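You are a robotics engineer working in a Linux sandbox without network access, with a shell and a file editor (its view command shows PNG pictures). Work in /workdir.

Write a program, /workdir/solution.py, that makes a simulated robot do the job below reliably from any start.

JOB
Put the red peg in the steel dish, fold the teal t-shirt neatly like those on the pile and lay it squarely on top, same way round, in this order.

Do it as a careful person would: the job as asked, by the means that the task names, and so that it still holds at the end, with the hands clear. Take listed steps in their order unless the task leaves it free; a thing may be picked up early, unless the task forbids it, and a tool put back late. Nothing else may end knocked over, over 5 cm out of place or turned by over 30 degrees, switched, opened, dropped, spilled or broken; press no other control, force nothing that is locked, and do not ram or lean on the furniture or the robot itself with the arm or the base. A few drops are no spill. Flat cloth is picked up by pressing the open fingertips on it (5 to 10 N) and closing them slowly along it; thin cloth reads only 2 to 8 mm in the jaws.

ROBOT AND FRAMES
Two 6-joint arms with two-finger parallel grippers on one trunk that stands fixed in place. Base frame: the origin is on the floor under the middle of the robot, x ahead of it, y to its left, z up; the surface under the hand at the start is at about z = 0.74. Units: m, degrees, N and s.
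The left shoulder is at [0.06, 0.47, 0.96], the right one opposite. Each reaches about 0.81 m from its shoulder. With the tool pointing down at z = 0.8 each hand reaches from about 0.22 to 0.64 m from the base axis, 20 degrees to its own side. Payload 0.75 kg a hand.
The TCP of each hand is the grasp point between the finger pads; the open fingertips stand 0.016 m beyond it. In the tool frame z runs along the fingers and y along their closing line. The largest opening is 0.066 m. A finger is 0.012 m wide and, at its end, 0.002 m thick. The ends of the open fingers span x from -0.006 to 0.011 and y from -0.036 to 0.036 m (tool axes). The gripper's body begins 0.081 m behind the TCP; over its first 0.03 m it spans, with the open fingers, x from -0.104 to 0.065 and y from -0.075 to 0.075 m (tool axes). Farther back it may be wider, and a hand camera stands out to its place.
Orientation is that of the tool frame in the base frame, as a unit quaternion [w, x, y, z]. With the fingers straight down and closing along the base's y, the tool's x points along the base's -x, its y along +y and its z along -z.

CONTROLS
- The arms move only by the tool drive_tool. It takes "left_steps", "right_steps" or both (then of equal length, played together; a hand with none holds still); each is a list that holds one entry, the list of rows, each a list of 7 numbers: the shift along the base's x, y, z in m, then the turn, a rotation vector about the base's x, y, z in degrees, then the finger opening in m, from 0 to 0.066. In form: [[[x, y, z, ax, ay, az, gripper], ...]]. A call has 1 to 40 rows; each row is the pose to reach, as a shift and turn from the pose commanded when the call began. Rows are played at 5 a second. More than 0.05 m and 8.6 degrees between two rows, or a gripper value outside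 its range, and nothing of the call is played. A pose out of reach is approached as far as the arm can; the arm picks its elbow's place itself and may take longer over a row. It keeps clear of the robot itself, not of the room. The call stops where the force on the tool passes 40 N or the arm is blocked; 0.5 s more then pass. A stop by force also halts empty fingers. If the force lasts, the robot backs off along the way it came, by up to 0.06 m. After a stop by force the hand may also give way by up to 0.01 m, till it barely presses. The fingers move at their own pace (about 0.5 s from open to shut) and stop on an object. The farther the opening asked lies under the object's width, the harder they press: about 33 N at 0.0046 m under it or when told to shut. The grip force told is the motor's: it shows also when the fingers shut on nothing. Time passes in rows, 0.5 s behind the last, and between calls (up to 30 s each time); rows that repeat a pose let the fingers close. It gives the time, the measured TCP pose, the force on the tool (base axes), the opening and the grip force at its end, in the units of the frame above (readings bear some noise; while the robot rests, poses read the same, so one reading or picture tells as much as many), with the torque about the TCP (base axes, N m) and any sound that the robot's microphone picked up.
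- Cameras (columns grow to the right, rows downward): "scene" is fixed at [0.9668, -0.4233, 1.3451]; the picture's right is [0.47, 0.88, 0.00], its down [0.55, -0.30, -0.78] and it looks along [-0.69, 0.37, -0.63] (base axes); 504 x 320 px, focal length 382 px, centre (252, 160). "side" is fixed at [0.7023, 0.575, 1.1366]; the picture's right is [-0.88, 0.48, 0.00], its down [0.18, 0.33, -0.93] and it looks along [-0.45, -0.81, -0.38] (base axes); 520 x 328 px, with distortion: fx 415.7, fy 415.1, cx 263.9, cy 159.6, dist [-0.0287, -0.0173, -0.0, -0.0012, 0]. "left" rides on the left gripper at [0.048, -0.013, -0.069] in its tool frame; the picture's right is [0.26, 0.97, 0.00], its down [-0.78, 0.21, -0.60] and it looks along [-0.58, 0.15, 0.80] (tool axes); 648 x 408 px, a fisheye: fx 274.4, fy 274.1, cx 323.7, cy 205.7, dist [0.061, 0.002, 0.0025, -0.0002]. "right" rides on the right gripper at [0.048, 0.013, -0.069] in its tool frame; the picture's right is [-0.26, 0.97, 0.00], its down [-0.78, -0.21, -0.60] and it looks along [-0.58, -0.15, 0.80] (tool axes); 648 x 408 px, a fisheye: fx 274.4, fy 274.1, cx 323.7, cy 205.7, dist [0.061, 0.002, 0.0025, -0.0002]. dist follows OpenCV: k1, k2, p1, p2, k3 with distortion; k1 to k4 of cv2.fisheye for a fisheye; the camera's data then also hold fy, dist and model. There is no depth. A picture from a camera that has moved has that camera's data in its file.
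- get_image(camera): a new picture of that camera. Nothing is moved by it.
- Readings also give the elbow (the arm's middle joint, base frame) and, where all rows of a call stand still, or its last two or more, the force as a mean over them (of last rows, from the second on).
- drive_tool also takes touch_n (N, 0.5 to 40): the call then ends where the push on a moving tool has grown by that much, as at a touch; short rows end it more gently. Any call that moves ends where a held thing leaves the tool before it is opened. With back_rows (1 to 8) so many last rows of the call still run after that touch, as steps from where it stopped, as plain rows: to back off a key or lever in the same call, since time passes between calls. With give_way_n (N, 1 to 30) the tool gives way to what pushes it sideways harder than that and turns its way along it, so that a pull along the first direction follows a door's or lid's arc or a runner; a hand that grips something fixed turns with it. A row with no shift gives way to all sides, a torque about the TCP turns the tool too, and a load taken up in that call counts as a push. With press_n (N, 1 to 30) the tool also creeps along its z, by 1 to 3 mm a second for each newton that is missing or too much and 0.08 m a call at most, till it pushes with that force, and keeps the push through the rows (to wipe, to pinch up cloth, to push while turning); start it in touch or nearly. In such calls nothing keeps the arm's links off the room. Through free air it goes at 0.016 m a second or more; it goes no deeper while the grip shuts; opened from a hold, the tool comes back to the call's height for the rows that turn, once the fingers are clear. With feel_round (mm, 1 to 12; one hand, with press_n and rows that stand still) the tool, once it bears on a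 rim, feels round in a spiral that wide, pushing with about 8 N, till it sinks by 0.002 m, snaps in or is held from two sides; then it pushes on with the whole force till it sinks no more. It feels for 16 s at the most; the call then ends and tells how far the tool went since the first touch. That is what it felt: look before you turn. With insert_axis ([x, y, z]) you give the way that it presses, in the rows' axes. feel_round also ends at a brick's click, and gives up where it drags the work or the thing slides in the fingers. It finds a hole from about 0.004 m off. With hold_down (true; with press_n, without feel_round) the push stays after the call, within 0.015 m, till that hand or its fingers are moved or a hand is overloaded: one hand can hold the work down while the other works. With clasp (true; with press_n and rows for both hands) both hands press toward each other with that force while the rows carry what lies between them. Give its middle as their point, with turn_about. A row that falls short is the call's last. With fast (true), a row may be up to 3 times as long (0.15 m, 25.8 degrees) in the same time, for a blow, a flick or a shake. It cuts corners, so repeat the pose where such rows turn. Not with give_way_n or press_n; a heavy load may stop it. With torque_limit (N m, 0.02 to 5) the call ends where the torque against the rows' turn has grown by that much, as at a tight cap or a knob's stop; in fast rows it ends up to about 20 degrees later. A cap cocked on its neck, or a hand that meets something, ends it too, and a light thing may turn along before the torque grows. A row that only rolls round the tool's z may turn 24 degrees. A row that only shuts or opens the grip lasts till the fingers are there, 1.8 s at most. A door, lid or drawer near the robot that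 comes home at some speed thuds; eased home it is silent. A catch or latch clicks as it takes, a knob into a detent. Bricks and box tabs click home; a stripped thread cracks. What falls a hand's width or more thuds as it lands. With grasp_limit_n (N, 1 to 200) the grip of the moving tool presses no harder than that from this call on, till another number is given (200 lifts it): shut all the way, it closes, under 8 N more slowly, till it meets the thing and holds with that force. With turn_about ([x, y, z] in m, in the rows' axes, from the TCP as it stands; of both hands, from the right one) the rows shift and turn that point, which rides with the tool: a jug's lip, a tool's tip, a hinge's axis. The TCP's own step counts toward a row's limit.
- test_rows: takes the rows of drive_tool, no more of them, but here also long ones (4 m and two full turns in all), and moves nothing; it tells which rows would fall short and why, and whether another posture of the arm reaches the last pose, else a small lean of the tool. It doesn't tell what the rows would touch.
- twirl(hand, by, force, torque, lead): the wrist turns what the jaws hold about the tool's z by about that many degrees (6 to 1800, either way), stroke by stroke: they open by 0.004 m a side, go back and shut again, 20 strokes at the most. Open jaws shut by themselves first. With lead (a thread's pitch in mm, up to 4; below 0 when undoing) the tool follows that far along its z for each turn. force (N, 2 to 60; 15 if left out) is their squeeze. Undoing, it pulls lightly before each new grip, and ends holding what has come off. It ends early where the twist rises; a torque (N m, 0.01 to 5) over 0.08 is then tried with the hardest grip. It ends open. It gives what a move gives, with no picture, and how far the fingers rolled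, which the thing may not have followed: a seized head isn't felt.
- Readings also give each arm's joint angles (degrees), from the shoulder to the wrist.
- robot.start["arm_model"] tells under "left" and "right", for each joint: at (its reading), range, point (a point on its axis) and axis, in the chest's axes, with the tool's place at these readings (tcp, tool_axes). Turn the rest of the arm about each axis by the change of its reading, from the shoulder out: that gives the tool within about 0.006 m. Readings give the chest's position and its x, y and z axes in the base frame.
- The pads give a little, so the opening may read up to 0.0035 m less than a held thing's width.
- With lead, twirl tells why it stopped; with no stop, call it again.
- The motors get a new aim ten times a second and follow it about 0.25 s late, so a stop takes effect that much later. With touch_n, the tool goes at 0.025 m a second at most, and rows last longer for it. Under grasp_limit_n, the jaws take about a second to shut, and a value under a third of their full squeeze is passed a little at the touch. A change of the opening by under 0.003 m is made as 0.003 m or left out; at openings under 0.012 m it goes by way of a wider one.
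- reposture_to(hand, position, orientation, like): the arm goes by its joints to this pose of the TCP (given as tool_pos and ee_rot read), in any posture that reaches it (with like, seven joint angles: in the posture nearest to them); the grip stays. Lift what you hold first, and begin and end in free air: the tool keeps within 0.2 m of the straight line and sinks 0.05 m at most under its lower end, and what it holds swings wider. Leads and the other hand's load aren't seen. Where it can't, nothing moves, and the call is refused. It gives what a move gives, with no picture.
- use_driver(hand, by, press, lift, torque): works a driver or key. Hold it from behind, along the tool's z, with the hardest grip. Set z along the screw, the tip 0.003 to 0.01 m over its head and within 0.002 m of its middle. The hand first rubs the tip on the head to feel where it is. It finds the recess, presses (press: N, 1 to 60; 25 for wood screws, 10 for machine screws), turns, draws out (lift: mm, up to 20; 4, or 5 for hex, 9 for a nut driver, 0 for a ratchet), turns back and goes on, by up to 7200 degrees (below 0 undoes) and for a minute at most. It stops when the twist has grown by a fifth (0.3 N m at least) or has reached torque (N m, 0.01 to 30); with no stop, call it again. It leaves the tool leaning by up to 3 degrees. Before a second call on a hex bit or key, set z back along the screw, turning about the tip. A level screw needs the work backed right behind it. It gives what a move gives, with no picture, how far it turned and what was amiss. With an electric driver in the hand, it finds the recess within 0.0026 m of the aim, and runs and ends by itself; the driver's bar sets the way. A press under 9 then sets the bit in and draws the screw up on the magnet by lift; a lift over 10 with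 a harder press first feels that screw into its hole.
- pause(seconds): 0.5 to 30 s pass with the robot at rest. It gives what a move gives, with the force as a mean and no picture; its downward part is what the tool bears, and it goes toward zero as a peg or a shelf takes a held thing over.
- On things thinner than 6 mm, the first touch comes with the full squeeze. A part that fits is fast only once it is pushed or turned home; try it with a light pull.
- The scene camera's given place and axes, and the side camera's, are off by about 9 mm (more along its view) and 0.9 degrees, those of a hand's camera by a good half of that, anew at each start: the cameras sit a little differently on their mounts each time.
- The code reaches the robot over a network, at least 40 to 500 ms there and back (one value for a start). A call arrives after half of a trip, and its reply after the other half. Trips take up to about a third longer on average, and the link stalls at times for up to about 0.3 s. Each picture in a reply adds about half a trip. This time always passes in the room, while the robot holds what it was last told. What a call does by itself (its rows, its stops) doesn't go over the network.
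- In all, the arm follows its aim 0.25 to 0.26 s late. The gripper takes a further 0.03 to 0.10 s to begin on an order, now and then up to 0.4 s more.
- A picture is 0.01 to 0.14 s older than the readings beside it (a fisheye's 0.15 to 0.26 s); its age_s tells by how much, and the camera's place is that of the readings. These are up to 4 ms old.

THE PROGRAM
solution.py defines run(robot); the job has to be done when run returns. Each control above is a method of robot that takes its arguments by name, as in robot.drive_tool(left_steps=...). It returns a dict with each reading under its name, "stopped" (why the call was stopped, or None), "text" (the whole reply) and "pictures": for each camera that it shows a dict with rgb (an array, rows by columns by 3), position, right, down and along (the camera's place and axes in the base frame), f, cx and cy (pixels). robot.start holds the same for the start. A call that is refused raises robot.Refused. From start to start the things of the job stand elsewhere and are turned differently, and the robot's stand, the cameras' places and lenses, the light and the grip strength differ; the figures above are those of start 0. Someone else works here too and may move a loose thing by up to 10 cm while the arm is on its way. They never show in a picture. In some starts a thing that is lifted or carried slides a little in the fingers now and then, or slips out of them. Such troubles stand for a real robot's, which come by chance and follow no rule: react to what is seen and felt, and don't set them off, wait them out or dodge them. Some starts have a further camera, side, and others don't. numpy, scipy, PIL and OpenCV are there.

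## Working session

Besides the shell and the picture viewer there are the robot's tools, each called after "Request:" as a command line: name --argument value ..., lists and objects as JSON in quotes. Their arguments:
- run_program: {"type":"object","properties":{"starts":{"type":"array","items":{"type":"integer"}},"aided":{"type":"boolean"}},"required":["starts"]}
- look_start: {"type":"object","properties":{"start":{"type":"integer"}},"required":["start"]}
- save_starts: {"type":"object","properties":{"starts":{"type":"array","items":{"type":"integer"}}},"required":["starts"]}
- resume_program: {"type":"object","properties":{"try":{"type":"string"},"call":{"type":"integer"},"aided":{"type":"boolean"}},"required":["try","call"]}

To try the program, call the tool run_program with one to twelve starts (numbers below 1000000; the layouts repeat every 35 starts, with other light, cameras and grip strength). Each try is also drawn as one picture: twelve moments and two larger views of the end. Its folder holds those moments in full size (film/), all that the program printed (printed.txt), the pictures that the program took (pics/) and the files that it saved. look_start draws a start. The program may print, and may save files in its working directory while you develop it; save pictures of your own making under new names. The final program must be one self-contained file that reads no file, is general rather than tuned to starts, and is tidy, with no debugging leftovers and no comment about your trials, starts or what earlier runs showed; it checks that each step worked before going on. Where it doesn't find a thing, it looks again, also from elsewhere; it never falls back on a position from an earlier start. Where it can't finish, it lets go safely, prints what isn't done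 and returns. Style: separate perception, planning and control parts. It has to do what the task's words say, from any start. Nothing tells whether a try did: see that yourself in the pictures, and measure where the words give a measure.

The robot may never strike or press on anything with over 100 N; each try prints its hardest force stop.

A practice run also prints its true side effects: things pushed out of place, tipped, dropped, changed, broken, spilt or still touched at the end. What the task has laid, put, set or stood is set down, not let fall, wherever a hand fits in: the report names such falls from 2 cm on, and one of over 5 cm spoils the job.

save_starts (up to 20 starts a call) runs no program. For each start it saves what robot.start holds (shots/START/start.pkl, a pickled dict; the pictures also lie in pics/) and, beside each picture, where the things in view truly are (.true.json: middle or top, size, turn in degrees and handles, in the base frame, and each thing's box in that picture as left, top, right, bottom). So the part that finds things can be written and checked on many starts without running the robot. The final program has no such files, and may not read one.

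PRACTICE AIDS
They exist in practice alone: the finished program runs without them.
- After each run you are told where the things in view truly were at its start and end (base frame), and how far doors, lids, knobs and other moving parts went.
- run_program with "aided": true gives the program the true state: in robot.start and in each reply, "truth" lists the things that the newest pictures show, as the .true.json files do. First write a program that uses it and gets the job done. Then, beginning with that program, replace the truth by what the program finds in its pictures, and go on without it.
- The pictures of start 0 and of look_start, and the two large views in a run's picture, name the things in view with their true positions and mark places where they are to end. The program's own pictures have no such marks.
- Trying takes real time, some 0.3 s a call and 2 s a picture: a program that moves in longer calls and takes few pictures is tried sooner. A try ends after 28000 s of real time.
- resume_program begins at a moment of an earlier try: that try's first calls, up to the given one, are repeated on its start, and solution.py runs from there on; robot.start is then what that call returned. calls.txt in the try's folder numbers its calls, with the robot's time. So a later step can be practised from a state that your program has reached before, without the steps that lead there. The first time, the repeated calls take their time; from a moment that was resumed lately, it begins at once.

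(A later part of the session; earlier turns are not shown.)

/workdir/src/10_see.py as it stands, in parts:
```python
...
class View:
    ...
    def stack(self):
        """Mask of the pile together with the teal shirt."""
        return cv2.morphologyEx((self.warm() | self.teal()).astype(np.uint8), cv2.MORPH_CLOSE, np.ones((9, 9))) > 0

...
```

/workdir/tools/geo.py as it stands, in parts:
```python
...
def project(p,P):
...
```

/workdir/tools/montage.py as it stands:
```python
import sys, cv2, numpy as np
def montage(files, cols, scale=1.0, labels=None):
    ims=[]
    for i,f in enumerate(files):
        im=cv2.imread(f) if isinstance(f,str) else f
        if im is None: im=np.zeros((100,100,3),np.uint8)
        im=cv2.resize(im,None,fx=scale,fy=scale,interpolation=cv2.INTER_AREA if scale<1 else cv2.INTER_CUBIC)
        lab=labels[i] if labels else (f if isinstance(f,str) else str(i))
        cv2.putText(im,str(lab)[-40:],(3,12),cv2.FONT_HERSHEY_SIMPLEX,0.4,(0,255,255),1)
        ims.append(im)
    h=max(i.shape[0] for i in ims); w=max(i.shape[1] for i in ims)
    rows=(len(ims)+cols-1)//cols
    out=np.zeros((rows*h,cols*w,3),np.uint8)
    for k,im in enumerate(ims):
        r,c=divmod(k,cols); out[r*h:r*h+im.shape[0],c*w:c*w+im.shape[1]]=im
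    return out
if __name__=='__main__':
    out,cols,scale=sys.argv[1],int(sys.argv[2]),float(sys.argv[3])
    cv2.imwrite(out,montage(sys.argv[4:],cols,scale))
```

```bash
cd /workdir && cat src/30_ctl.py; sed -n 1,70p src/00_head.py
```

```text
# ======================================================================================
# Control
# ======================================================================================


class Arm:
    """One arm: where it is, where it is aimed, and what must be commanded to get it there."""

    # The joints trail their command by about this much (degrees), as their friction holds them back.
    LAG = np.array([0.25, 1.1, 0.9, 0.7, 0.6, 0.5])
    # A pressing hand stays behind its command by this much (m) times the square of its reach (m).
    GIVE = 0.065
    # A free hand sags by this much (m) times the square of its reach (m).
    SAG = 0.05

    def __init__(self, hand, start):
        self.hand = hand
        self.chain = Chain(start, hand)
        self.eye = HandEye()
        self.read(start)
        self.stay(self.reading.opening)

    def read(self, reply):
        w, x, y, z = reply[self.hand + "_ee_rot"]
        self.reading = Pose(np.array(reply[self.hand + "_tool_pos"], float),
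                            Rotation.from_quat([x, y, z, w]).as_matrix(),
                            float(np.clip(reply[self.hand + "_width"], 0, OPEN)))
        self.joints = np.array(reply[self.hand + "_joint angles"], float)[Chain.JOINTS]
        self.jacobian = self.chain.forward(self.joints)[2]
        self.force = np.array(reply[self.hand + "_wrist_force"], float)

    @property
    def pose(self):
        return nudged(self.reading, self.eye.error(self.jacobian))

    @property
    def tip(self):
        pose = self.pose
        return pose.tcp + pose.axes @ FINGERTIP

    def stay(self, opening):
        """Aim at where the hand is, as the robot does after a stop."""
        self.aim, self.sent, self.lag = self.pose._replace(opening=opening), self.reading, np.zeros(6)
        self.aim_joints, self.aim_jacobian = self.joints, self.jacobian

    def command_for(self, pose):
        """Aim at the next pose; gives the command that makes up for the arm's errors and friction."""
        told = nudged(pose, -self.eye.error(self.aim_jacobian))
        joints = self.chain.inverse(told, self.aim_joints)[0]
        self.lag = np.clip(self.lag + 2 * (joints - self.aim_joints), -self.LAG, self.LAG)
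        self.aim, self.aim_joints, self.aim_jacobian = pose, joints, self.chain.forward(joints)[2]
        return nudged(pose, self.aim_jacobian @ np.radians(self.lag) - self.eye.error(self.aim_jacobian))

    def rows_for(self, poses):
        origin, reach, rows = self.sent, self.aim_jacobian[2, 1], []
        for pose in poses:
            command = self.command_for(pose)
            shift, twist = command.tcp - self.sent.tcp, turn_between(self.sent.axes, command.axes)
            shift *= min(1, 0.047 / (np.linalg.norm(shift) + 1e-9))
            twist *= min(1, 8.4 / (np.linalg.norm(twist) + 1e-9))
            self.sent = nudged(self.sent, np.r_[shift, np.radians(twist)])
            row = raised(self.sent, self.SAG * (self.aim_jacobian[2, 1] ** 2 - reach ** 2))
            opening = np.clip(pose.opening, 0, OPEN)
            rows.append(np.r_[row.tcp - origin.tcp, turn_between(origin.axes, row.axes), opening].tolist())
        return rows

    def learn(self, share):
        """Let later commands make up for a share of what the hand has missed its command by."""
        felt = nudged(self.reading, self.aim_jacobian @ np.radians(self.lag))
        miss = np.r_[felt.tcp - self.sent.tcp, np.radians(turn_between(self.sent.axes, felt.axes))]
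        self.sent = nudged(self.sent, share * miss)

    def note_press(self):
        """Take in that pressing has carried the command on, beyond what the fingers touch."""
        along = self.sent.axes[:, 2]
        depth = self.GIVE * self.jacobian[2, 1] ** 2
        self.sent = self.sent._replace(tcp=self.sent.tcp + along * (depth - (self.sent.tcp - self.reading.tcp) @ along))


class Rig:
    """Both arms and their cameras."""

    def __init__(self, robot):
        self.robot = robot
        self.arms = {hand: Arm(hand, robot.start) for hand in HANDS}

    def __getitem__(self, hand):
        return self.arms[hand]

    def _note(self, reply):
        self.reply = reply
        for arm in self.arms.values():
            arm.read(reply)

    def view(self, hand, reply=None):
        reply = reply or self.robot.get_image(camera=hand)
        self.shown = reply  #DEV
        arm = self[hand]
        return View(reply["pictures"][hand], arm.reading, arm.jacobian, arm.eye)

    def go(self, poses):
        """Take hands to poses through free air."""
        self.follow({hand: free_path(hand, self[hand].aim, pose) for hand, pose in poses.items()})

    def look(self, poses):
        """Take hands to poses and give what their cameras show there."""
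        self.go(poses)
        return [self.view(hand) for hand in poses]

    def move(self, paths, step=0.043, twist=8.0, trust=0.6, **options):
        """Move hands together along lists of poses of equal length; tells whether they got through."""
        paths = {hand: [self[hand].aim] + (path if isinstance(path, list) else [path]) for hand, path in paths.items()}
        poses = {hand: [] for hand in paths}
        for legs in zip(*(zip(path, path[1:]) for path in paths.values())):
            count = int(np.ceil(max(1, *(np.linalg.norm(b.tcp - a.tcp) / step for a, b in legs),
                                    *(np.linalg.norm(turn_between(a.axes, b.axes)) / twist for a, b in legs)) - 1e-6))
            for hand, (a, b) in zip(paths, legs):
                poses[hand] += [blend(a, b, (k + 1) / count) for k in range(count)]
        for first in range(0, len(poses[next(iter(poses))]), 40):
            steps = {hand + "_steps": [self[hand].rows_for(poses[hand][first:first + 40])] for hand in poses}
            self._note(self.robot.drive_tool(**steps, **options))
            halted = bool(self.reply["stopped"]) or "out of reach" in self.reply["text"]
            for hand in poses:
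                if halted:
                    self[hand].stay(self[hand].aim.opening)
                elif "press_n" in options:
                    self[hand].note_press()
                else:
                    self[hand].learn(trust)
            if halted:
                return False
        return True

    def progress(self, paths):
        """The index of the poses that the hands are nearest to."""
        return int(np.argmin(sum(np.linalg.norm([pose.tcp - self[hand].pose.tcp for pose in path], axis=1)
                                 for hand, path in paths.items())))

    def follow(self, paths, holding=False, **options):
        """Like move, but goes on after a stop. With holding, it ends with False where a hand comes to be empty."""
        for skip in (0, 1, 1, 1, 1):
            through = self.move(paths, **options)
            if holding and not all(self.holds(hand) for hand in paths):
                return False
            if through:
                return True
            first = self.progress(paths) + skip
            paths = {hand: path[first:] or path[-1:] for hand, path in paths.items()}
        if any(np.linalg.norm(self[hand].pose.tcp - path[-1].tcp) > 0.04 for hand, path in paths.items()):
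            raise GiveUp("an arm does not get through")
        return True

    def trace(self, paths, count, **options):
        """Follow paths so many poses a call, so that each call makes up for what the one before has missed."""
        for first in range(0, len(next(iter(paths.values()))), count):
            self.follow(part(paths, first, first + count), **options)

    def skim(self, hand, path, lift):
        """Follow a path close over the table; each time that the fingers jam on it, go on a little higher."""
        while path and lift < 0.014:
            if self.move({hand: [raised(pose, lift) for pose in path[:5]]}, trust=0.3):
                path = path[5:]
            else:
                path, lift = path[self.progress({hand: path}):], lift + 0.002

    def press_along(self, paths, force=7.0):
        """Come down to the paths' first poses, then follow the paths with a steady push."""
        self.move({hand: raised(path[0], 0.012) for hand, path in paths.items()})
        self.move({hand: path[0] for hand, path in paths.items()}, step=0.01, trust=0.0)
        return self.move({hand: [path[0]] + against_drift(hand, [path[0]] * 3 + path) for hand, path in paths.items()},
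                         press_n=force)

    def rise(self, hands, height, opening=None):
        """Lift hands straight up, with the same opening or another."""
        aims = {hand: self[hand].aim if opening is None else self[hand].aim._replace(opening=opening) for hand in hands}
        self.follow({hand: [raised(aim, height)] for hand, aim in aims.items()}, step=0.03, trust=0.9)

    def holds(self, hand, least=0.0008):
        """Whether the fingers are told to shut and something keeps them so far apart."""
        return self[hand].aim.opening < 0.001 and least < self[hand].reading.opening < 0.025

    def let_go(self):
        """Set down whatever is held, open and take the hands up."""
        loaded = [hand for hand in HANDS if self.holds(hand)]
        if loaded:
            self.move({hand: raised(self[hand].aim, TABLE + 0.008 - self[hand].tip[2]) for hand in loaded},
                      step=0.02, touch_n=12)
            self.move({hand: [self[hand].aim._replace(opening=0.025)] * 3 for hand in loaded})
        for hand in HANDS:
            if self[hand].tip[2] < TABLE + 0.15:
                self.move({hand: raised(self[hand].aim, TABLE + 0.16 - self[hand].tip[2])})


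"""Put the red peg in the steel dish, fold the teal t-shirt and lay it on the pile.

Parts: geometry, perception (pictures to outlines), planning (outlines to hand paths),
control (hand paths to robot calls) and the job itself, which checks each step.
"""
from collections import namedtuple
from contextlib import suppress

import cv2
import numpy as np
from scipy.ndimage import map_coordinates
from scipy.optimize import least_squares
from scipy.spatial.transform import Rotation

HANDS = ("left", "right")
SIDE = {"left": 1, "right": -1}
TABLE = 0.74
OPEN = 0.066


class GiveUp(Exception):
    """The job cannot be carried on."""


# ======================================================================================
# Geometry
# ======================================================================================

Pose = namedtuple("Pose", "tcp axes opening")
FINGERTIP = np.array([0.0043, 0.0, 0.016])


def turn(rotation_vector):
    return Rotation.from_rotvec(rotation_vector, degrees=True).as_matrix()


def turn_between(start, end):
    return Rotation.from_matrix(end @ start.T).as_rotvec(degrees=True)


def heading(degrees):
    return np.array([np.cos(np.radians(degrees)), np.sin(np.radians(degrees))])


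def bearing(vector):
    return np.degrees(np.arctan2(vector[1], vector[0]))


def wrap(degrees, period=360.0):
    return (degrees + period / 2) % period - period / 2


class Frame:
    """A place and a direction on the table: s runs along it and t to its left."""

    def __init__(self, origin, angle):
        self.origin = np.array(origin[:2], float)
        self.angle = float(angle)
        self.along = heading(angle)
        self.across = heading(angle + 90)

    def __call__(self, s, t):
        return self.origin + s * self.along + t * self.across

    def place(self, points):
        return self.origin + np.asarray(points) @ np.array([self.along, self.across])

    def local(self, points):
        return (np.asarray(points)[..., :2] - self.origin) @ np.array([self.along, self.across]).T
```

```bash
cd /workdir && cat src/11_things.py; sed -n 70,170p src/00_head.py; cat tools/strip.py tools/mk.sh; ls dev tools runs | head -150
```

```text
PEG_LENGTH, PEG_HEIGHT = 0.08, 0.016
DISH_RIM = rounded_rectangle(0.127, 0.097, 0.02)
DISH_HEIGHT = 0.027
# The ribbed band of a collar's front, from the nape.
HALF_COLLAR = np.array([(-0.054, 0), (-0.0505, 0.02), (-0.038, 0.04), (-0.027, 0.05), (-0.009, 0.061),
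                        (-0.006, 0.041), (-0.023, 0.03), (-0.032, 0.02), (-0.038, 0)])
COLLAR = np.vstack([HALF_COLLAR, HALF_COLLAR[-2:0:-1] * [1, -1]])
# The pile's shirts have rounded edges, which reach so far beyond its fitted outline.
ROUNDING = 0.005


def find_peg(views, pile, near=None, floor=TABLE):
    """The frame of a red blob of the peg's size that is no part of a larger thing, or None."""
    plan = Plan(cell=0.002) if near is None else plan_round(near, 0.18, 0.0015)
    z = floor + PEG_HEIGHT / 2
    red = plan.votes(views, [view.red() for view in views], z) > 0.05
    warm = plan.votes(views, [view.warm() for view in views], z) > 0.05
    count, labels = cv2.connectedComponents(cv2.morphologyEx(red.astype(np.uint8), cv2.MORPH_CLOSE, plan.disc(0.008)))
    found = []
    for label in range(1, count):
        blob = (labels == label).astype(np.uint8)
        points = plan.points[blob > 0]
        if len(points) * plan.cell ** 2 < 0.0004:
            continue
        frame = Frame(points.mean(0), bearing(np.linalg.svd(points - points.mean(0), full_matrices=False)[2][0]))
        low, high = np.percentile(frame.local(points), (1, 99), axis=0)
        length, width = high - low
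        crowd = warm[cv2.dilate(blob, plan.disc(0.018)) > cv2.dilate(blob, plan.disc(0.008))].mean()
        on_pile = outside_by(pile.shirt.frame.local(frame.origin[None]), pile.shirt.outline)[0] < 0.012
        if 0.05 < length < 0.11 and width < 0.035 and crowd < 0.25 and not on_pile:
            away = 0 if near is None else np.linalg.norm(frame.origin - near)
            found.append((abs(length - PEG_LENGTH) + 0.2 * crowd + 0.2 * away, frame.moved(*(low + high) / 2)))
    return min(found, key=lambda pair: pair[0])[1] if found else None


def find_dish(views, near=None):
    """The frame of the steel dish, by its gleaming rim, or None."""
    plan = Plan(cell=0.003) if near is None else plan_round(near, 0.2, 0.0015)
    z = TABLE + DISH_HEIGHT
    seen = plan.votes(views, [view.clear for view in views], z)
    gleam = cv2.GaussianBlur(plan.votes(views, [view.glints() for view in views], z) + seen, (0, 0), 1.0) / 2
    frame, score = plan.best(lambda angle: mean_under(plan.stamp(DISH_RIM, angle, 0.003), gleam)
                             - mean_under(plan.stamp(DISH_RIM * 1.3, angle, 0.006), gleam), range(0, 180, 4))
    log('  dish score', round(score, 2))  #DEV
    return frame if score > 0.15 else None


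def lies_in(peg, dish):
    ends = peg.place([(-PEG_LENGTH / 2, 0), (PEG_LENGTH / 2, 0)])
    return outside_by(dish.local(ends), DISH_RIM).max() < 0


class Pile:
    """The pile's top shirt, as a folded garment, the level that it offers and whether the teal one lies on it."""

    def __init__(self, shirt, top, covered=False):
        self.shirt, self.top, self.covered = shirt, top, covered

    def at(self, middle):
        frame = middle.moved(*-self.shirt.frame.local(self.shirt.middle.origin))
        return Pile(self.shirt.but(frame), self.top, self.covered)


def seams(views, frame, z):
    """How strongly thin dark lines, as of a collar, show in a patch round a frame."""
    points = lifted(Plan(frame, (-0.025, 0.025), (-0.05, 0.05), 0.002).points, z)
    depths = []
    for view in views:
        green, seen = view.sample(view.colour[..., 1], points)
        if seen.all():
            light = cv2.GaussianBlur(np.log(green + 10), (0, 0), 1.0)
            depths.append(np.mean(cv2.morphologyEx(light, cv2.MORPH_BLACKHAT, np.ones((13, 13))) ** 2))
    return np.mean(depths) if depths else np.nan


def find_pile(views, scale, known=None):
    """Find the pile and measure its shirts, or find a known pile again; None if it is not seen."""
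    covered = known is not None and known.covered
    masks = [view.stack() if covered else view.warm() for view in views]
    shirt = Garment(None, scale).folded(0.19 * scale, 0.23 * scale) if known is None else known.shirt
    height = 0.06 if known is None else known.top - TABLE
    plan = Plan()
    angles = range(-180, 180, 4) if known is None else shirt.frame.angle + np.arange(-32, 33, 4)
    guess = plan.best_match(plan.votes(views, masks, TABLE + height - 0.01), shirt.outline, angles)
    middle = (shirt.length - shirt.folded_length / 2, 0)
    if known is None:
        front, back = (seams(views, guess.moved(middle[0] + s, 0), TABLE + height) for s in (0.055, -0.055))
        log('  seams', round(front * 1e3, 2), round(back * 1e3, 2))  #DEV
        if not max(front, back) > 2 * min(back, front):
            return None
        guess = guess.moved(0, 0, 0 if front > back else 180, middle)
    borders = []
    for view, mask in zip(views, masks):
        rays = view.border(mask, 600)
        rays = rays[outside_by(guess.local(on_level(*view.cast(rays), TABLE + height / 2)), shirt.outline) < 0.03]
        borders.append(rays[::max(1, len(rays) // 120)])
    if sum(map(len, borders)) < 40:
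        return None

    def adopt(x):
        sized = shirt.folded(shirt.width + x[3], shirt.folded_length + x[4])
        return Pile(sized.but(guess.moved(*x[:3], middle)), TABLE + height + x[5], covered)

    def errors(x):
        pile = adopt(x)
        return np.concatenate([misses(view, rays, pile.shirt.frame, pile.shirt.outline, pile.top - TABLE)
                               for view, rays in zip(views, borders)])

    spreads = [0.03, 0.03, 8] + ([0.01, 0.01, 0.006] if known is None else [0.001] * 3)
    x = fit(errors, spreads, (10, 4))
    quality = np.mean(1 / (1 + (errors(x) / (8 if covered else 3)) ** 2))
    log('  pile q', round(quality, 2))  #DEV
    return adopt(x) if quality > 0.4 else None


def overhang(view, pile, side=-1):
    """By how far the shirt on the pile stands out over its left (1) or right (-1) edge, near the collar; or None."""
    plan = Plan(pile.shirt.middle, (0.03, 0.085), (-0.15, 0.15), 0.002)
    teal, seen = view.sample(view.teal(), lifted(plan.points, pile.top + 0.008))
    out = side * plan.local[..., 1]
    edge = [row[hit].max() for row, hit in zip(out, teal & seen & (out > 0.04)) if hit.any()]
    return np.median(edge) - pile.shirt.width / 2 if edge else None


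def find_collar(views, pile):
    """Where the nape of the shirt on the pile lies from the pile's middle, by the collar's dark seams; or None."""
    middle = pile.shirt.middle
    plan = Plan(middle, (-0.02, 0.17), (-0.13, 0.13), 0.0013)
    points, found = lifted(plan.points, pile.top + 0.012), []
    for view in views:
        light = cv2.GaussianBlur(np.log(view.sample(view.colour[..., 1], points)[0] + 10), (0, 0), 0.8)
        cloth = cv2.erode(np.logical_and(*view.sample(view.teal(), points)).astype(np.uint8), plan.disc(0.004))
        dark = np.minimum(cv2.morphologyEx(light, cv2.MORPH_BLACKHAT, plan.disc(0.005)), 0.12) * cloth
        nape, score = plan.best(lambda angle: mean_under(plan.stamp(COLLAR, angle, 0.004), dark),
                                middle.angle + np.arange(-12, 13, 4))
        if score * cloth.sum() > 1.8 * dark.sum():
            found.append(middle.local(nape.origin))
    return np.mean(found, 0) if found else None


def misfit(views, pile):
    """By how far the edges and the size of the shirt on the pile differ from the pile's own, at most."""
    shirt, quality = align(views, pile.shirt, base=pile.top - 0.01)
    outline = pile.shirt.middle.local(shirt.frame.place(shirt.outline))
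    half = np.array([pile.shirt.folded_length, pile.shirt.width]) / 2 + ROUNDING
    edges = np.array([outline.max(0), -outline.min(0)]) - half
    loose = [(overhang(views[0], pile, side) or 0.0) - ROUNDING for side in (1, -1)]
    show(shirt, quality); log('  OFF edges', (edges.ravel() * 1e3).round(), np.round(loose, 3))  #DEV
    return np.abs(np.r_[edges.ravel(), edges.sum(0), loose]).max() if quality > 0.3 else np.inf


    def moved(self, s, t, angle=0.0, pivot=(0.0, 0.0)):
        """This frame turned about one of its own points and shifted along its own axes."""
        centre = self(pivot[0] + s, pivot[1] + t)
        return Frame(centre - Frame((0, 0), self.angle + angle)(*pivot), self.angle + angle)


def rectangle(s0, s1, t0, t1):
    return np.array([(s0, t0), (s1, t0), (s1, t1), (s0, t1)])


def rounded_rectangle(length, width, radius):
    corners = rectangle(radius - length / 2, length / 2 - radius, radius - width / 2, width / 2 - radius)
    return np.array([corner + radius * heading(180 + 90 * i + angle)
                     for i, corner in enumerate(corners) for angle in range(0, 91, 30)])


def cut(polygon, start, end):
    """The part of a polygon to the left of the line through two points."""
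    offset, line = polygon - start, np.subtract(end, start)
    side = line[0] * offset[:, 1] - line[1] * offset[:, 0]
    kept = []
    for a, b, side_a, side_b in zip(polygon, np.roll(polygon, -1, 0), side, np.roll(side, -1)):
        if side_a >= 0:
            kept.append(a)
        if side_a * side_b < 0:
            kept.append(a + (b - a) * side_a / (side_a - side_b))
    return np.array(kept) if len(kept) > 2 else polygon


def outside_by(points, polygon):
    """Signed distance of points from an anticlockwise polygon, positive outside it."""
    edge = np.roll(polygon, -1, 0) - polygon
    offset = points[:, None] - polygon
    share = np.clip((offset * edge).sum(-1) / ((edge * edge).sum(-1) + 1e-12), 0, 1)
    gap = np.linalg.norm(offset - share[..., None] * edge, axis=-1).min(1)
    straddles = (offset[..., 1] >= 0) != (offset[..., 1] >= edge[:, 1])
    left_of = (edge[:, 0] * offset[..., 1] - edge[:, 1] * offset[..., 0]) * edge[:, 1] > 0
    return np.where((straddles & left_of).sum(1) % 2 == 1, -gap, gap)


class Chain:
    """An arm's kinematics, from the model that the robot gives."""

    JOINTS = [0, 1, 3, 4, 5, 6]

    def __init__(self, start, hand):
        model, chest = start["arm_model"][hand], np.array(start["chest position"])
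        self.zero, self.limits, self.points, self.axes = (
            np.array(model[key], float)[self.JOINTS] for key in ("at", "range", "point", "axis"))
        self.points += chest
        self.axes /= np.linalg.norm(self.axes, axis=1, keepdims=True)
        self.tcp = np.array(model["tcp"]) + chest
        self.tool = Rotation.from_matrix(np.array(model["tool_axes"]).T).as_matrix()

    def forward(self, joints):
        """The TCP, the tool's axes and their change (m and rad) for a radian of each joint."""
        rotation, shift, axes, points = np.eye(3), np.zeros(3), [], []
        for axis, point, step in zip(self.axes, self.points, turn(self.axes * (joints - self.zero)[:, None])):
            axes.append(rotation @ axis)
            points.append(rotation @ point + shift)
            shift = shift + rotation @ (point - step @ point)
            rotation = rotation @ step
        tcp = rotation @ self.tcp + shift
        return tcp, rotation @ self.tool, np.vstack([np.cross(axes, tcp - np.array(points)).T, np.array(axes).T])

    def inverse(self, pose, joints):
        """Joint angles near the given ones for a pose, and by how far they miss it."""
        weight = np.repeat([1.0, 0.2], 3)
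        for _ in range(60):
            tcp, axes, jacobian = self.forward(joints)
            miss = np.r_[pose.tcp - tcp, np.radians(turn_between(axes, pose.axes))] * weight
            if np.linalg.norm(miss) < 1e-4:
                break
            jacobian = jacobian * weight[:, None]
            pull = jacobian.T @ miss
            free = np.where(pull > 0, joints < self.limits[:, 1], joints > self.limits[:, 0])
            jacobian = jacobian * free
            damping = 1e-4 + 0.2 * np.linalg.norm(miss)
            step = np.degrees(np.linalg.solve(jacobian.T @ jacobian + damping * np.eye(6), jacobian.T @ miss))
            joints = np.clip(joints + step * min(1, 10 / np.abs(step).max()), *self.limits.T)
        return joints, np.linalg.norm(miss)


def nudged(pose, change):
    """A pose changed by a shift (m) and a turn (rad)."""
    return Pose(pose.tcp + change[:3], turn(np.degrees(change[3:])) @ pose.axes, pose.opening)


def raised(pose, height):
    return pose._replace(tcp=pose.tcp + [0, 0, height])


def blend(a, b, share):
    return Pose(a.tcp + share * (b.tcp - a.tcp), turn(share * turn_between(a.axes, b.axes)) @ a.axes,
                a.opening + share * (b.opening - a.opening))


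import sys,pickle,re; sys.path.insert(0,'tools')
from geo import *; from montage import montage
# strip.py run starts cols scale s0,s1,t,z tag...  top view in the shirt's own frame (last SHIRT line of that tag)
def fuse(ps,P):
    best=np.zeros(P.shape[:2]); out=np.zeros((*P.shape[:2],3),np.uint8)
    for p in ps:
        uv=project(p,P).astype(np.float32); clear=np.unpackbits(p['clear'])[:408*648].reshape(408,648)
        d=P-p['position']; w=cv2.remap(clear,uv[...,0],uv[...,1],cv2.INTER_NEAREST)*abs(d[...,2])/np.linalg.norm(d,axis=-1)**2
        im=cv2.remap(p['rgb'],uv[...,0],uv[...,1],cv2.INTER_CUBIC); m=w>best; out[m]=im[m]; best[m]=w[m]
    return out[:,:,::-1].copy()
def frame(run,s,tag):
    L=open(f'runs/{run}_start{s}/log.txt').read().split('\n'); i=L.index('== '+tag)
    l=next(x for x in L[i:] if 'SHIRT' in x); m=re.match(r'\s*SHIRT \[(.*?)\] (\S+) (\{.*\})',l)
    return np.array(m[1].split(),float),np.radians(float(m[2])),eval(m[3])
if __name__=='__main__':
    run,starts,cols,scale=sys.argv[1],sys.argv[2].split(','),int(sys.argv[3]),float(sys.argv[4]); s0,s1,t,z=map(float,sys.argv[5].split(','))
    ims=[];labs=[]
    for s in starts:
        A=pickle.load(open(f'runs/{run}_start{s}/pics.pkl','rb'))
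        for tag in sys.argv[6:]:
            try: o,a,f=frame(run,s,tag)
            except Exception: ims.append(np.zeros((len(np.arange(s1,s0,-.001)),len(np.arange(t,-t,-.001)),3),np.uint8)); labs.append(s); continue
            mid=np.mean([f['left'],f['right']]) if 'left' in f and 'right' in f else 0
            S,T=np.meshgrid(np.arange(s1,s0,-.001),np.arange(t,-t,-.001)+mid,indexing='ij')
            P=np.stack([o[0]+S*np.cos(a)-T*np.sin(a),o[1]+S*np.sin(a)+T*np.cos(a),np.full_like(S,z)],-1)
            im=fuse([p for tg,c,p in A if tg==tag and c!='scene'],P)
            for tt in(-0.0945,0,0.0945): im[::4,int((t-tt)*1000)]=(0,0,255)
            ims.append(im); labs.append(f'{s} {tag}')
    cv2.imwrite('viz/m1.png',montage(ims,cols,scale,labs))
#!/bin/bash
cd /workdir; cat src/[0-4]*.py dev/starts.py dev/dbg.py "$@" > solution.py
dev:
common.py
dbg.py
e1.py
e2.py
e3.py
e4.py
e5.py
exp.py
fold.py
lib0.py
lib1.py
lib2.py
res.py
starts.py
var.py
x1.py
x2.py

runs:
003_start0
004_start1
004_start2
004_start4
004_start9
005_start0
005_start11
005_start3
005_start6
005_start7
005_start9
006_start0
006_start11
006_start3
006_start4
006_start6
006_start7
006_start9
007_start0
007_start11
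007_start3
007_start6
007_start7
007_start9
008_start0
008_start1
008_start11
008_start3
008_start4
008_start6
008_start7
008_start9
009_start0
009_start1
009_start11
009_start3
009_start4
009_start6
009_start7
009_start9
010_start0
010_start1
010_start11
010_start3
010_start4
010_start6
010_start7
010_start9
011_start0
011_start1
011_start11
011_start3
011_start4
011_start6
011_start7
011_start9
012_start0
012_start1
012_start10
012_start11
012_start2
012_start3
012_start4
012_start5
012_start6
012_start7
012_start8
012_start9
013_start0
013_start1
013_start10
013_start11
013_start2
013_start3
013_start4
013_start5
013_start6
013_start7
013_start8
013_start9
014_start12
014_start13
014_start14
014_start15
014_start16
014_start17
014_start18
014_start19
014_start20
014_start21
014_start22
014_start23
015_start14
016_start19
017_start0
018_start0
018_start1
018_start10
018_start11
018_start2
018_start3
018_start4
018_start5
018_start6
018_start7
018_start8
018_start9
019_start0
019_start1
019_start10
019_start11
019_start2
019_start3
019_start4
019_start5
019_start6
019_start7
019_start8
019_start9
020_start0
020_start1
020_start10
020_start11
020_start2
020_start3
020_start4
020_start5
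020_start6
020_start7
020_start8
```

```bash
cd /workdir && for s in 97 79 88; do echo == $s; ls runs/031_start$s/pics | grep png | tail -60 | tr '\n' ' '; echo; done; tail -62 runs/031_start97/calls.txt | cut -c1-170
```

```text
== 97
000_left.png 000_right.png 000_scene.png 000_side.png 002_left.png 003_right.png 005_left.png 006_right.png 009_left.png 010_right.png 013_left.png 014_right.png 017_right.png 019_right.png 022_right.png 024_right.png 031_right.png 039_right.png 040_right.png 050_left.png 051_right.png 053_left.png 054_right.png 066_left.png 067_right.png 076_left.png 077_right.png 080_left.png 081_right.png 092_left.png 093_right.png 102_left.png 103_right.png 107_left.png 108_right.png 116_left.png 117_right.png 125_left.png 126_right.png 134_left.png 135_right.png 143_left.png 144_right.png 147_right.png 161_right.png 164_left.png 165_right.png 168_left.png 169_right.png 182_right.png 186_right.png 188_right.png 196_right.png 198_right.png 221_right.png 223_right.png 224_right.png 
== 79
000_scene.png 000_side.png 002_left.png 003_right.png 006_left.png 007_right.png 009_left.png 010_right.png 013_left.png 014_right.png 017_right.png 019_right.png 022_right.png 024_right.png 028_right.png 030_right.png 033_right.png 041_right.png 048_right.png 049_right.png 059_left.png 060_right.png 063_left.png 064_right.png 073_right.png 085_left.png 086_right.png 095_left.png 096_right.png 099_left.png 100_right.png 111_left.png 112_right.png 120_left.png 121_right.png 125_left.png 126_right.png 134_left.png 135_right.png 143_left.png 144_right.png 152_left.png 153_right.png 161_left.png 162_right.png 165_right.png 177_right.png 180_left.png 181_right.png 184_left.png 185_right.png 198_right.png 205_right.png 209_right.png 212_right.png 219_right.png 221_right.png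 241_right.png 243_right.png 244_right.png 
== 88
000_left.png 000_right.png 000_scene.png 000_side.png 002_left.png 003_right.png 006_left.png 007_right.png 009_left.png 010_right.png 013_left.png 014_right.png 017_right.png 019_right.png 022_right.png 024_right.png 032_right.png 039_right.png 040_right.png 050_left.png 051_right.png 053_left.png 054_right.png 067_left.png 068_right.png 071_left.png 072_right.png 083_left.png 084_right.png 093_left.png 094_right.png 097_left.png 098_right.png 109_left.png 110_right.png 118_left.png 119_right.png 123_left.png 124_right.png 132_left.png 133_right.png 141_left.png 142_right.png 150_left.png 151_right.png 159_left.png 160_right.png 163_right.png 177_right.png 179_left.png 180_right.png 184_left.png 185_right.png 197_right.png 204_right.png 209_right.png 211_right.png 232_right.png 234_right.png 235_right.png 
128 218.6 s drive_tool
129 219.5 s drive_tool
130 221.3 s drive_tool
131 222.8 s drive_tool
132 226.8 s drive_tool
133 227.0 s get_image
134 230.0 s drive_tool
135 230.2 s get_image
136 230.5 s get_image
137 235.2 s drive_tool
138 237.1 s drive_tool
139 237.3 s get_image
140 237.6 s get_image
141 239.3 s drive_tool
142 240.4 s drive_tool
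143 241.5 s drive_tool
144 244.9 s drive_tool
145 249.0 s drive_tool
146 253.2 s drive_tool
147 254.7 s drive_tool
148 256.1 s drive_tool
149 259.6 s drive_tool
150 261.5 s drive_tool
151 261.7 s get_image
152 264.3 s drive_tool
153 267.4 s drive_tool
154 269.7 s drive_tool
155 269.9 s get_image
156 273.2 s drive_tool
157 273.4 s get_image
158 275.9 s drive_tool
159 276.8 s drive_tool
160 278.1 s drive_tool
161 280.0 s drive_tool
162 281.2 s drive_tool
163 284.3 s drive_tool
164 284.5 s get_image
165 287.7 s drive_tool
166 287.9 s get_image
167 290.5 s drive_tool
168 294.8 s drive_tool
169 296.3 s drive_tool
170 297.6 s drive_tool
171 299.4 s drive_tool
172 300.2 s drive_tool
173 302.0 s drive_tool
174 305.1 s drive_tool
175 308.7 s drive_tool
176 310.2 s drive_tool
177 311.5 s drive_tool
178 313.3 s drive_tool
179 315.1 s drive_tool
180 316.8 s drive_tool
181 317.7 s drive_tool
182 318.6 s drive_tool
183 320.3 s drive_tool
184 321.8 s drive_tool
185 325.8 s drive_tool
186 326.0 s get_image
187 329.6 s drive_tool
188 329.8 s get_image
189 330.2 s get_image
```

```bash
cd /workdir && cat > tools/show.py <<'EOF'
import sys,glob,cv2; sys.path.insert(0,'tools')
from montage import montage
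run,cols,scale=sys.argv[1],int(sys.argv[2]),float(sys.argv[3]); ims=[];labs=[]
for a in sys.argv[4:]:
    s,ns=a.split(':')
    for n in ns.split(','):
        f=glob.glob(f'runs/{run}_start{s}/pics/{int(n):03d}_*.png')[0]
        ims.append(cv2.imread(f)[:,60:600]); labs.append(s+' '+f.split('/')[-1][:-4])
cv2.imwrite('viz/m1.png',montage(ims,cols,scale,labs))
EOF
python3 tools/show.py 031 4 0.72 97:102,103,134,143,164,168,169,182 79:120,121,152,161,180,184,198,205
```

```text
(no output)
```

View /workdir/viz/m1.png

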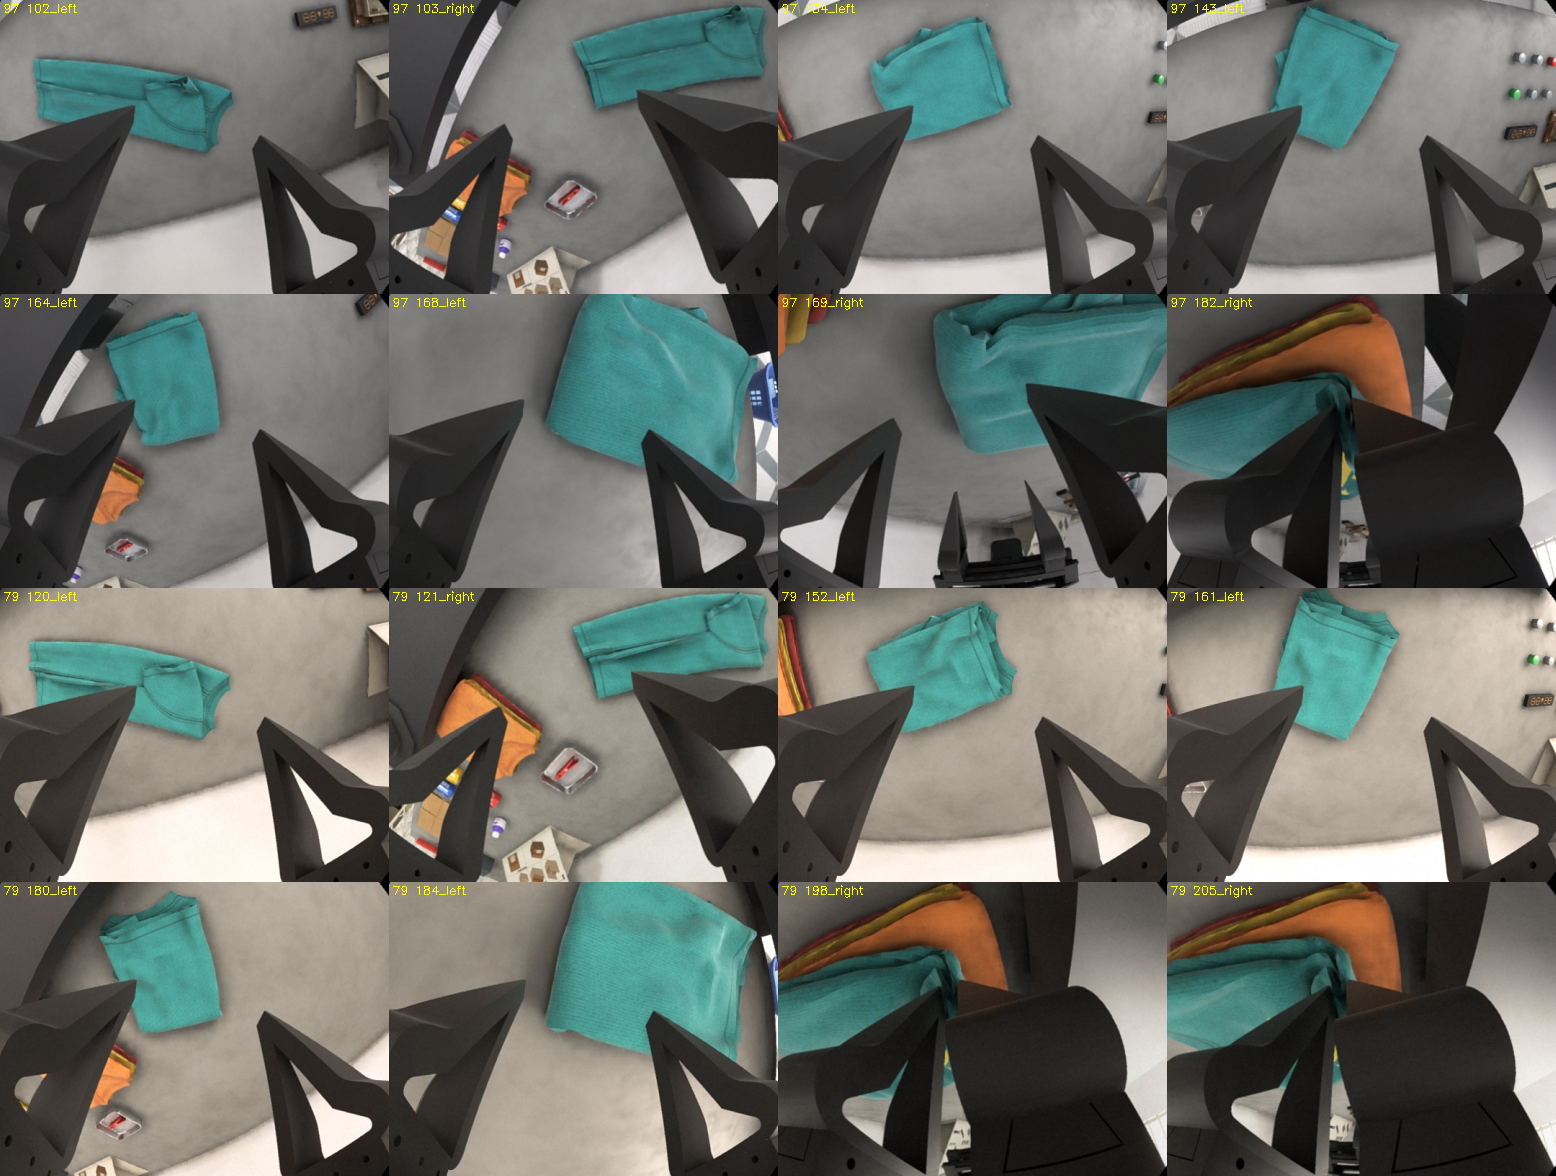

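```bash
cd /workdir && cat > tools/stages.py <<'EOF'
import sys,glob,json,cv2,numpy as np; sys.path.insert(0,'tools')
from geo import project; from montage import montage
# stages.py run starts : strip, bundle after the waist fold, bundle before lifting, seen from above at 1 mm a pixel
def load(f):
    p=json.load(open(f[:-3]+'json')); p={k:np.array(v) if isinstance(v,list) else v for k,v in p.items()}; p['bgr']=cv2.imread(f); p['n']=int(f.split('/')[-1][:3]); return p
def rect(p,c,a,z,hs=.16,ht=.15,cell=.001):
    S,T=np.meshgrid(np.arange(hs,-hs,-cell),np.arange(ht,-ht,-cell),indexing='ij')
    P=np.stack([c[0]+S*np.cos(a)-T*np.sin(a),c[1]+S*np.sin(a)+T*np.cos(a),np.full_like(S,z)],-1)
    uv=project(p,P.reshape(-1,3)); uv=(uv[0] if isinstance(uv,tuple) else uv).reshape(*S.shape,2).astype(np.float32)
    return cv2.remap(p['bgr'],uv[...,0],uv[...,1],cv2.INTER_LINEAR),P
def teal(im):
    b,g,r=np.moveaxis(cv2.GaussianBlur(im.astype(np.float32),(0,0),1),-1,0)
    return cv2.morphologyEx(((np.minimum(g,b)-r)/(g+12)>0.2).astype(np.uint8),cv2.MORPH_OPEN,np.ones((3,3)))
def pose(p,z,hint):
    im,P=rect(p,(0.35,0.05),0,z,.4,.45,.003); pts=P[teal(im)>0][:,:2].astype(np.float32)
    if len(pts)<500: return None
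    (x,y),(w,h),r=cv2.minAreaRect(pts*1000); r=hint+(r-hint+45)%90-45
    return np.array([x,y])/1e3,np.radians(r),max(w,h),min(w,h)
if __name__=='__main__':
    run,starts=sys.argv[1],sys.argv[2].split(','); ims=[];labs=[]
    for s in starts:
        F=[load(f) for f in sorted(glob.glob(f'runs/{run}_start{s}/pics/*_left.png'))]
        F=[p for p in F if p['position'][2]>1.0]
        Q=[pose(p,0.75,54) for p in F]
        k=max(i for i,q in enumerate(Q) if q and q[2]>380 and q[3]<230 and F[i]['position'][2]>1.08)
        b=[i for i in range(k+1,len(F)) if Q[i] and Q[i][2]<280 and Q[i][3]>150 and Q[i][2]>200]
        for i,hint,z in ((k,54,0.748),(b[0],54,0.756),(b[-1],150,0.756)):
            c,a,_,_=pose(F[i],z,hint); im,_=rect(F[i],c,a,z,.25 if i==k else .14,.125)
            m=teal(im); w=[(lambda r:r.max()-r.min() if len(r) else 0)(np.nonzero(m[v])[0]) for v in ((60,150,250,350,460) if i==k else (50,80,140,200,235))]
            print(s,F[i]['n'],w)
            im=np.clip(im*(150/np.percentile(im[m>0][:,1],60)),0,255).astype(np.uint8)
            for t in (-95,0,95): im[::4,125+t]=(0,0,255)
            if i==k: ims.append(im)
            elif i==b[0]: keep=im
            else: ims.append(np.vstack([keep[15:265],im[15:265]]))
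        labs+=[s,s]
    cv2.imwrite('viz/m1.png',montage(ims,8,0.8,labs))
EOF
python3 tools/stages.py 031 75,76,79,81,82,83,84,85,86,88,95,97
```

```text
75 164 [np.int64(167), np.int64(166), np.int64(87), np.int64(124), np.int64(157)]
75 186 [np.int64(169), np.int64(183), np.int64(53), np.int64(88), np.int64(108)]
75 223 [np.int64(168), np.int64(172), np.int64(150), np.int64(160), np.int64(158)]
76 111 [np.int64(159), np.int64(156), np.int64(151), np.int64(88), np.int64(38)]
76 134 [np.int64(146), np.int64(163), np.int64(169), np.int64(65), np.int64(86)]
76 172 [np.int64(152), np.int64(161), np.int64(155), np.int64(159), np.int64(150)]
79 120 [np.int64(158), np.int64(156), np.int64(84), np.int64(119), np.int64(62)]
79 143 [np.int64(157), np.int64(166), np.int64(54), np.int64(88), np.int64(108)]
79 180 [np.int64(161), np.int64(159), np.int64(142), np.int64(154), np.int64(151)]
81 102 [np.int64(172), np.int64(166), np.int64(73), np.int64(99), np.int64(127)]
81 125 [np.int64(173), np.int64(177), np.int64(55), np.int64(87), np.int64(108)]
81 163 [np.int64(171), np.int64(168), np.int64(129), np.int64(169), np.int64(164)]
82 110 [np.int64(167), np.int64(164), np.int64(159), np.int64(108), np.int64(138)]
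82 133 [np.int64(167), np.int64(184), np.int64(181), np.int64(92), np.int64(115)]
82 171 [np.int64(162), np.int64(174), np.int64(169), np.int64(167), np.int64(158)]
83 111 [np.int64(166), np.int64(163), np.int64(64), np.int64(89), np.int64(109)]
83 134 [np.int64(171), np.int64(174), np.int64(35), np.int64(61), np.int64(77)]
83 172 [np.int64(167), np.int64(167), np.int64(138), np.int64(157), np.int64(156)]
84 102 [np.int64(160), np.int64(156), np.int64(71), np.int64(101), np.int64(64)]
84 125 [np.int64(172), np.int64(178), np.int64(174), np.int64(69), np.int64(86)]
84 163 [np.int64(161), np.int64(167), np.int64(142), np.int64(159), np.int64(156)]
85 102 [np.int64(155), np.int64(153), np.int64(97), np.int64(134), np.int64(154)]
85 125 [np.int64(166), np.int64(172), np.int64(44), np.int64(77), np.int64(98)]
85 162 [np.int64(164), np.int64(174), np.int64(174), np.int64(157), np.int64(153)]
86 102 [np.int64(171), np.int64(164), np.int64(92), np.int64(133), np.int64(131)]
86 125 [np.int64(171), np.int64(178), np.int64(64), np.int64(104), np.int64(129)]
86 164 [np.int64(164), np.int64(166), np.int64(164), np.int64(160), np.int64(158)]
88 118 [np.int64(159), np.int64(158), np.int64(156), np.int64(104), np.int64(44)]
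88 141 [np.int64(163), np.int64(162), np.int64(161), np.int64(61), np.int64(53)]
88 179 [np.int64(158), np.int64(177), np.int64(145), np.int64(150), np.int64(128)]
95 102 [np.int64(159), np.int64(155), np.int64(72), np.int64(106), np.int64(53)]
95 125 [np.int64(144), np.int64(165), np.int64(75), np.int64(94), np.int64(114)]
95 163 [np.int64(138), np.int64(156), np.int64(126), np.int64(157), np.int64(149)]
97 102 [np.int64(159), np.int64(154), np.int64(87), np.int64(131), np.int64(138)]
97 125 [np.int64(161), np.int64(171), np.int64(51), np.int64(79), np.int64(98)]
97 164 [np.int64(153), np.int64(158), np.int64(168), np.int64(151), np.int64(145)]
```

View /workdir/viz/m1.png

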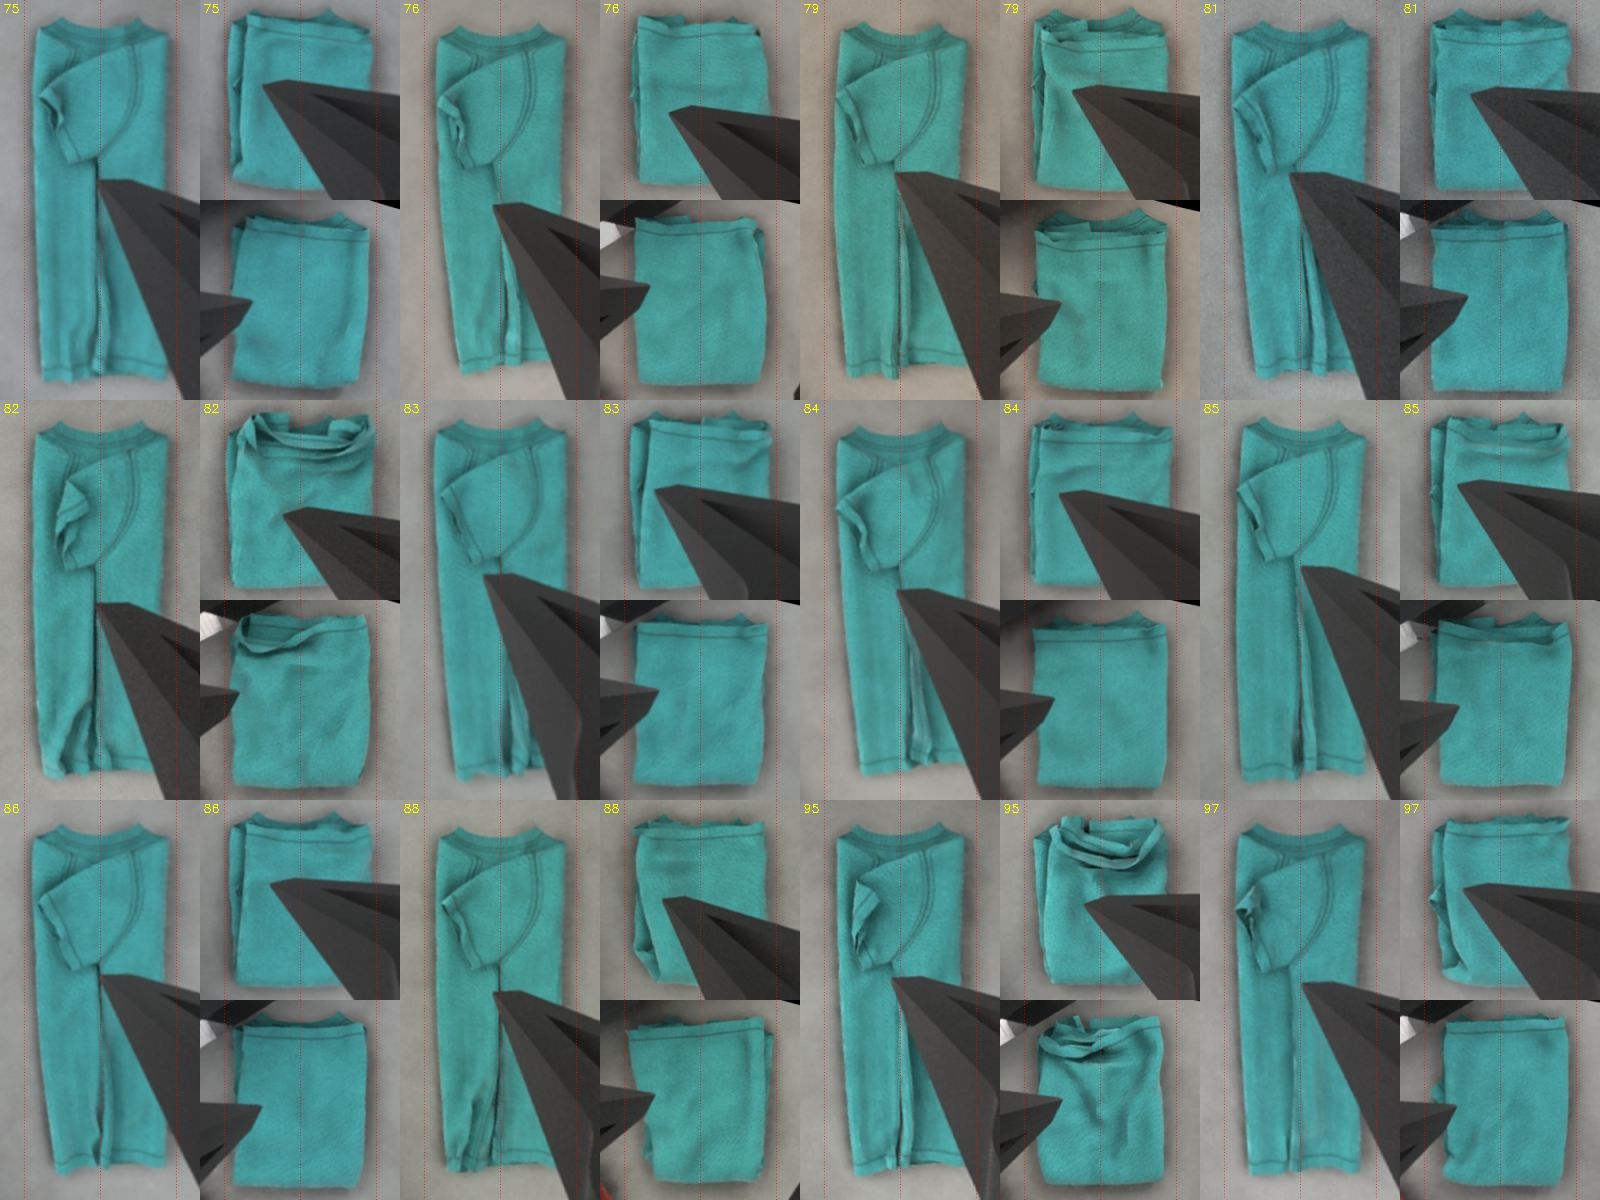

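```bash
cd /workdir && python3 tools/edges.py 030 93,100,99,70,72,73,74,77,78,80,87,90; cp viz/m1.png viz/m2.png; cat > tools/onpile.py <<'EOF'
import sys,glob,json,cv2,numpy as np; sys.path.insert(0,'tools')
from stages import *
# onpile.py run starts : every top view of the shirt on the pile before the pile goes home
run,starts=sys.argv[1],sys.argv[2].split(','); ims=[];labs=[]
for s in starts:
    F=[load(f) for f in sorted(glob.glob(f'runs/{run}_start{s}/pics/*_right.png'))[-22:]]
    lays=sum(p['position'][2]<0.96 and p['position'][1]<-0.1 and p['position'][0]<0.33 for p in F)
    F=[p for p in F if p['right'][1]>0.9 and p['position'][2]>1.05 and abs(p['position'][1]+0.15)<0.05]
    for p in F:
        im,_=rect(p,(0.33,-0.15),0,0.808,.15,.14); m=teal(im)
        if m.sum()>30000:
            ims.append(np.clip(im*(150/np.percentile(im[m>0][:,1],60)),0,255).astype(np.uint8)); labs.append(f"{s} {p['n']} lays{lays}")
cv2.imwrite('viz/m1.png',montage(ims,6,0.95,labs))
EOF
python3 tools/onpile.py 031 75,76,79,81,82,83,84,85,86,88,95,97
```

```text
93 front back left right (mm beyond the pile): [14  6 20 -2] size 246 206 pile 226 188
100 front back left right (mm beyond the pile): [-5 16  2 14] size 237 202 pile 226 186
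99 front back left right (mm beyond the pile): [12  4 11  7] size 240 205 pile 224 187
70 front back left right (mm beyond the pile): [12  6 20 10] size 248 222 pile 230 192
72 front back left right (mm beyond the pile): [13  4 16 18] size 240 218 pile 223 184
73 front back left right (mm beyond the pile): [14  0 20 -1] size 233 200 pile 219 181
74 front back left right (mm beyond the pile): [17  5 18  6] size 240 206 pile 218 182
77 front back left right (mm beyond the pile): [ 7  9 -2 16] size 237 197 pile 221 183
78 front back left right (mm beyond the pile): [14 12  4 11] size 250 201 pile 224 186
80 front back left right (mm beyond the pile): [16 15 10 10] size 251 204 pile 220 184
87 front back left right (mm beyond the pile): [10  4 -4 24] size 236 204 pile 222 184
90 front back left right (mm beyond the pile): [ 9  6 21 11] size 237 216 pile 222 184
```

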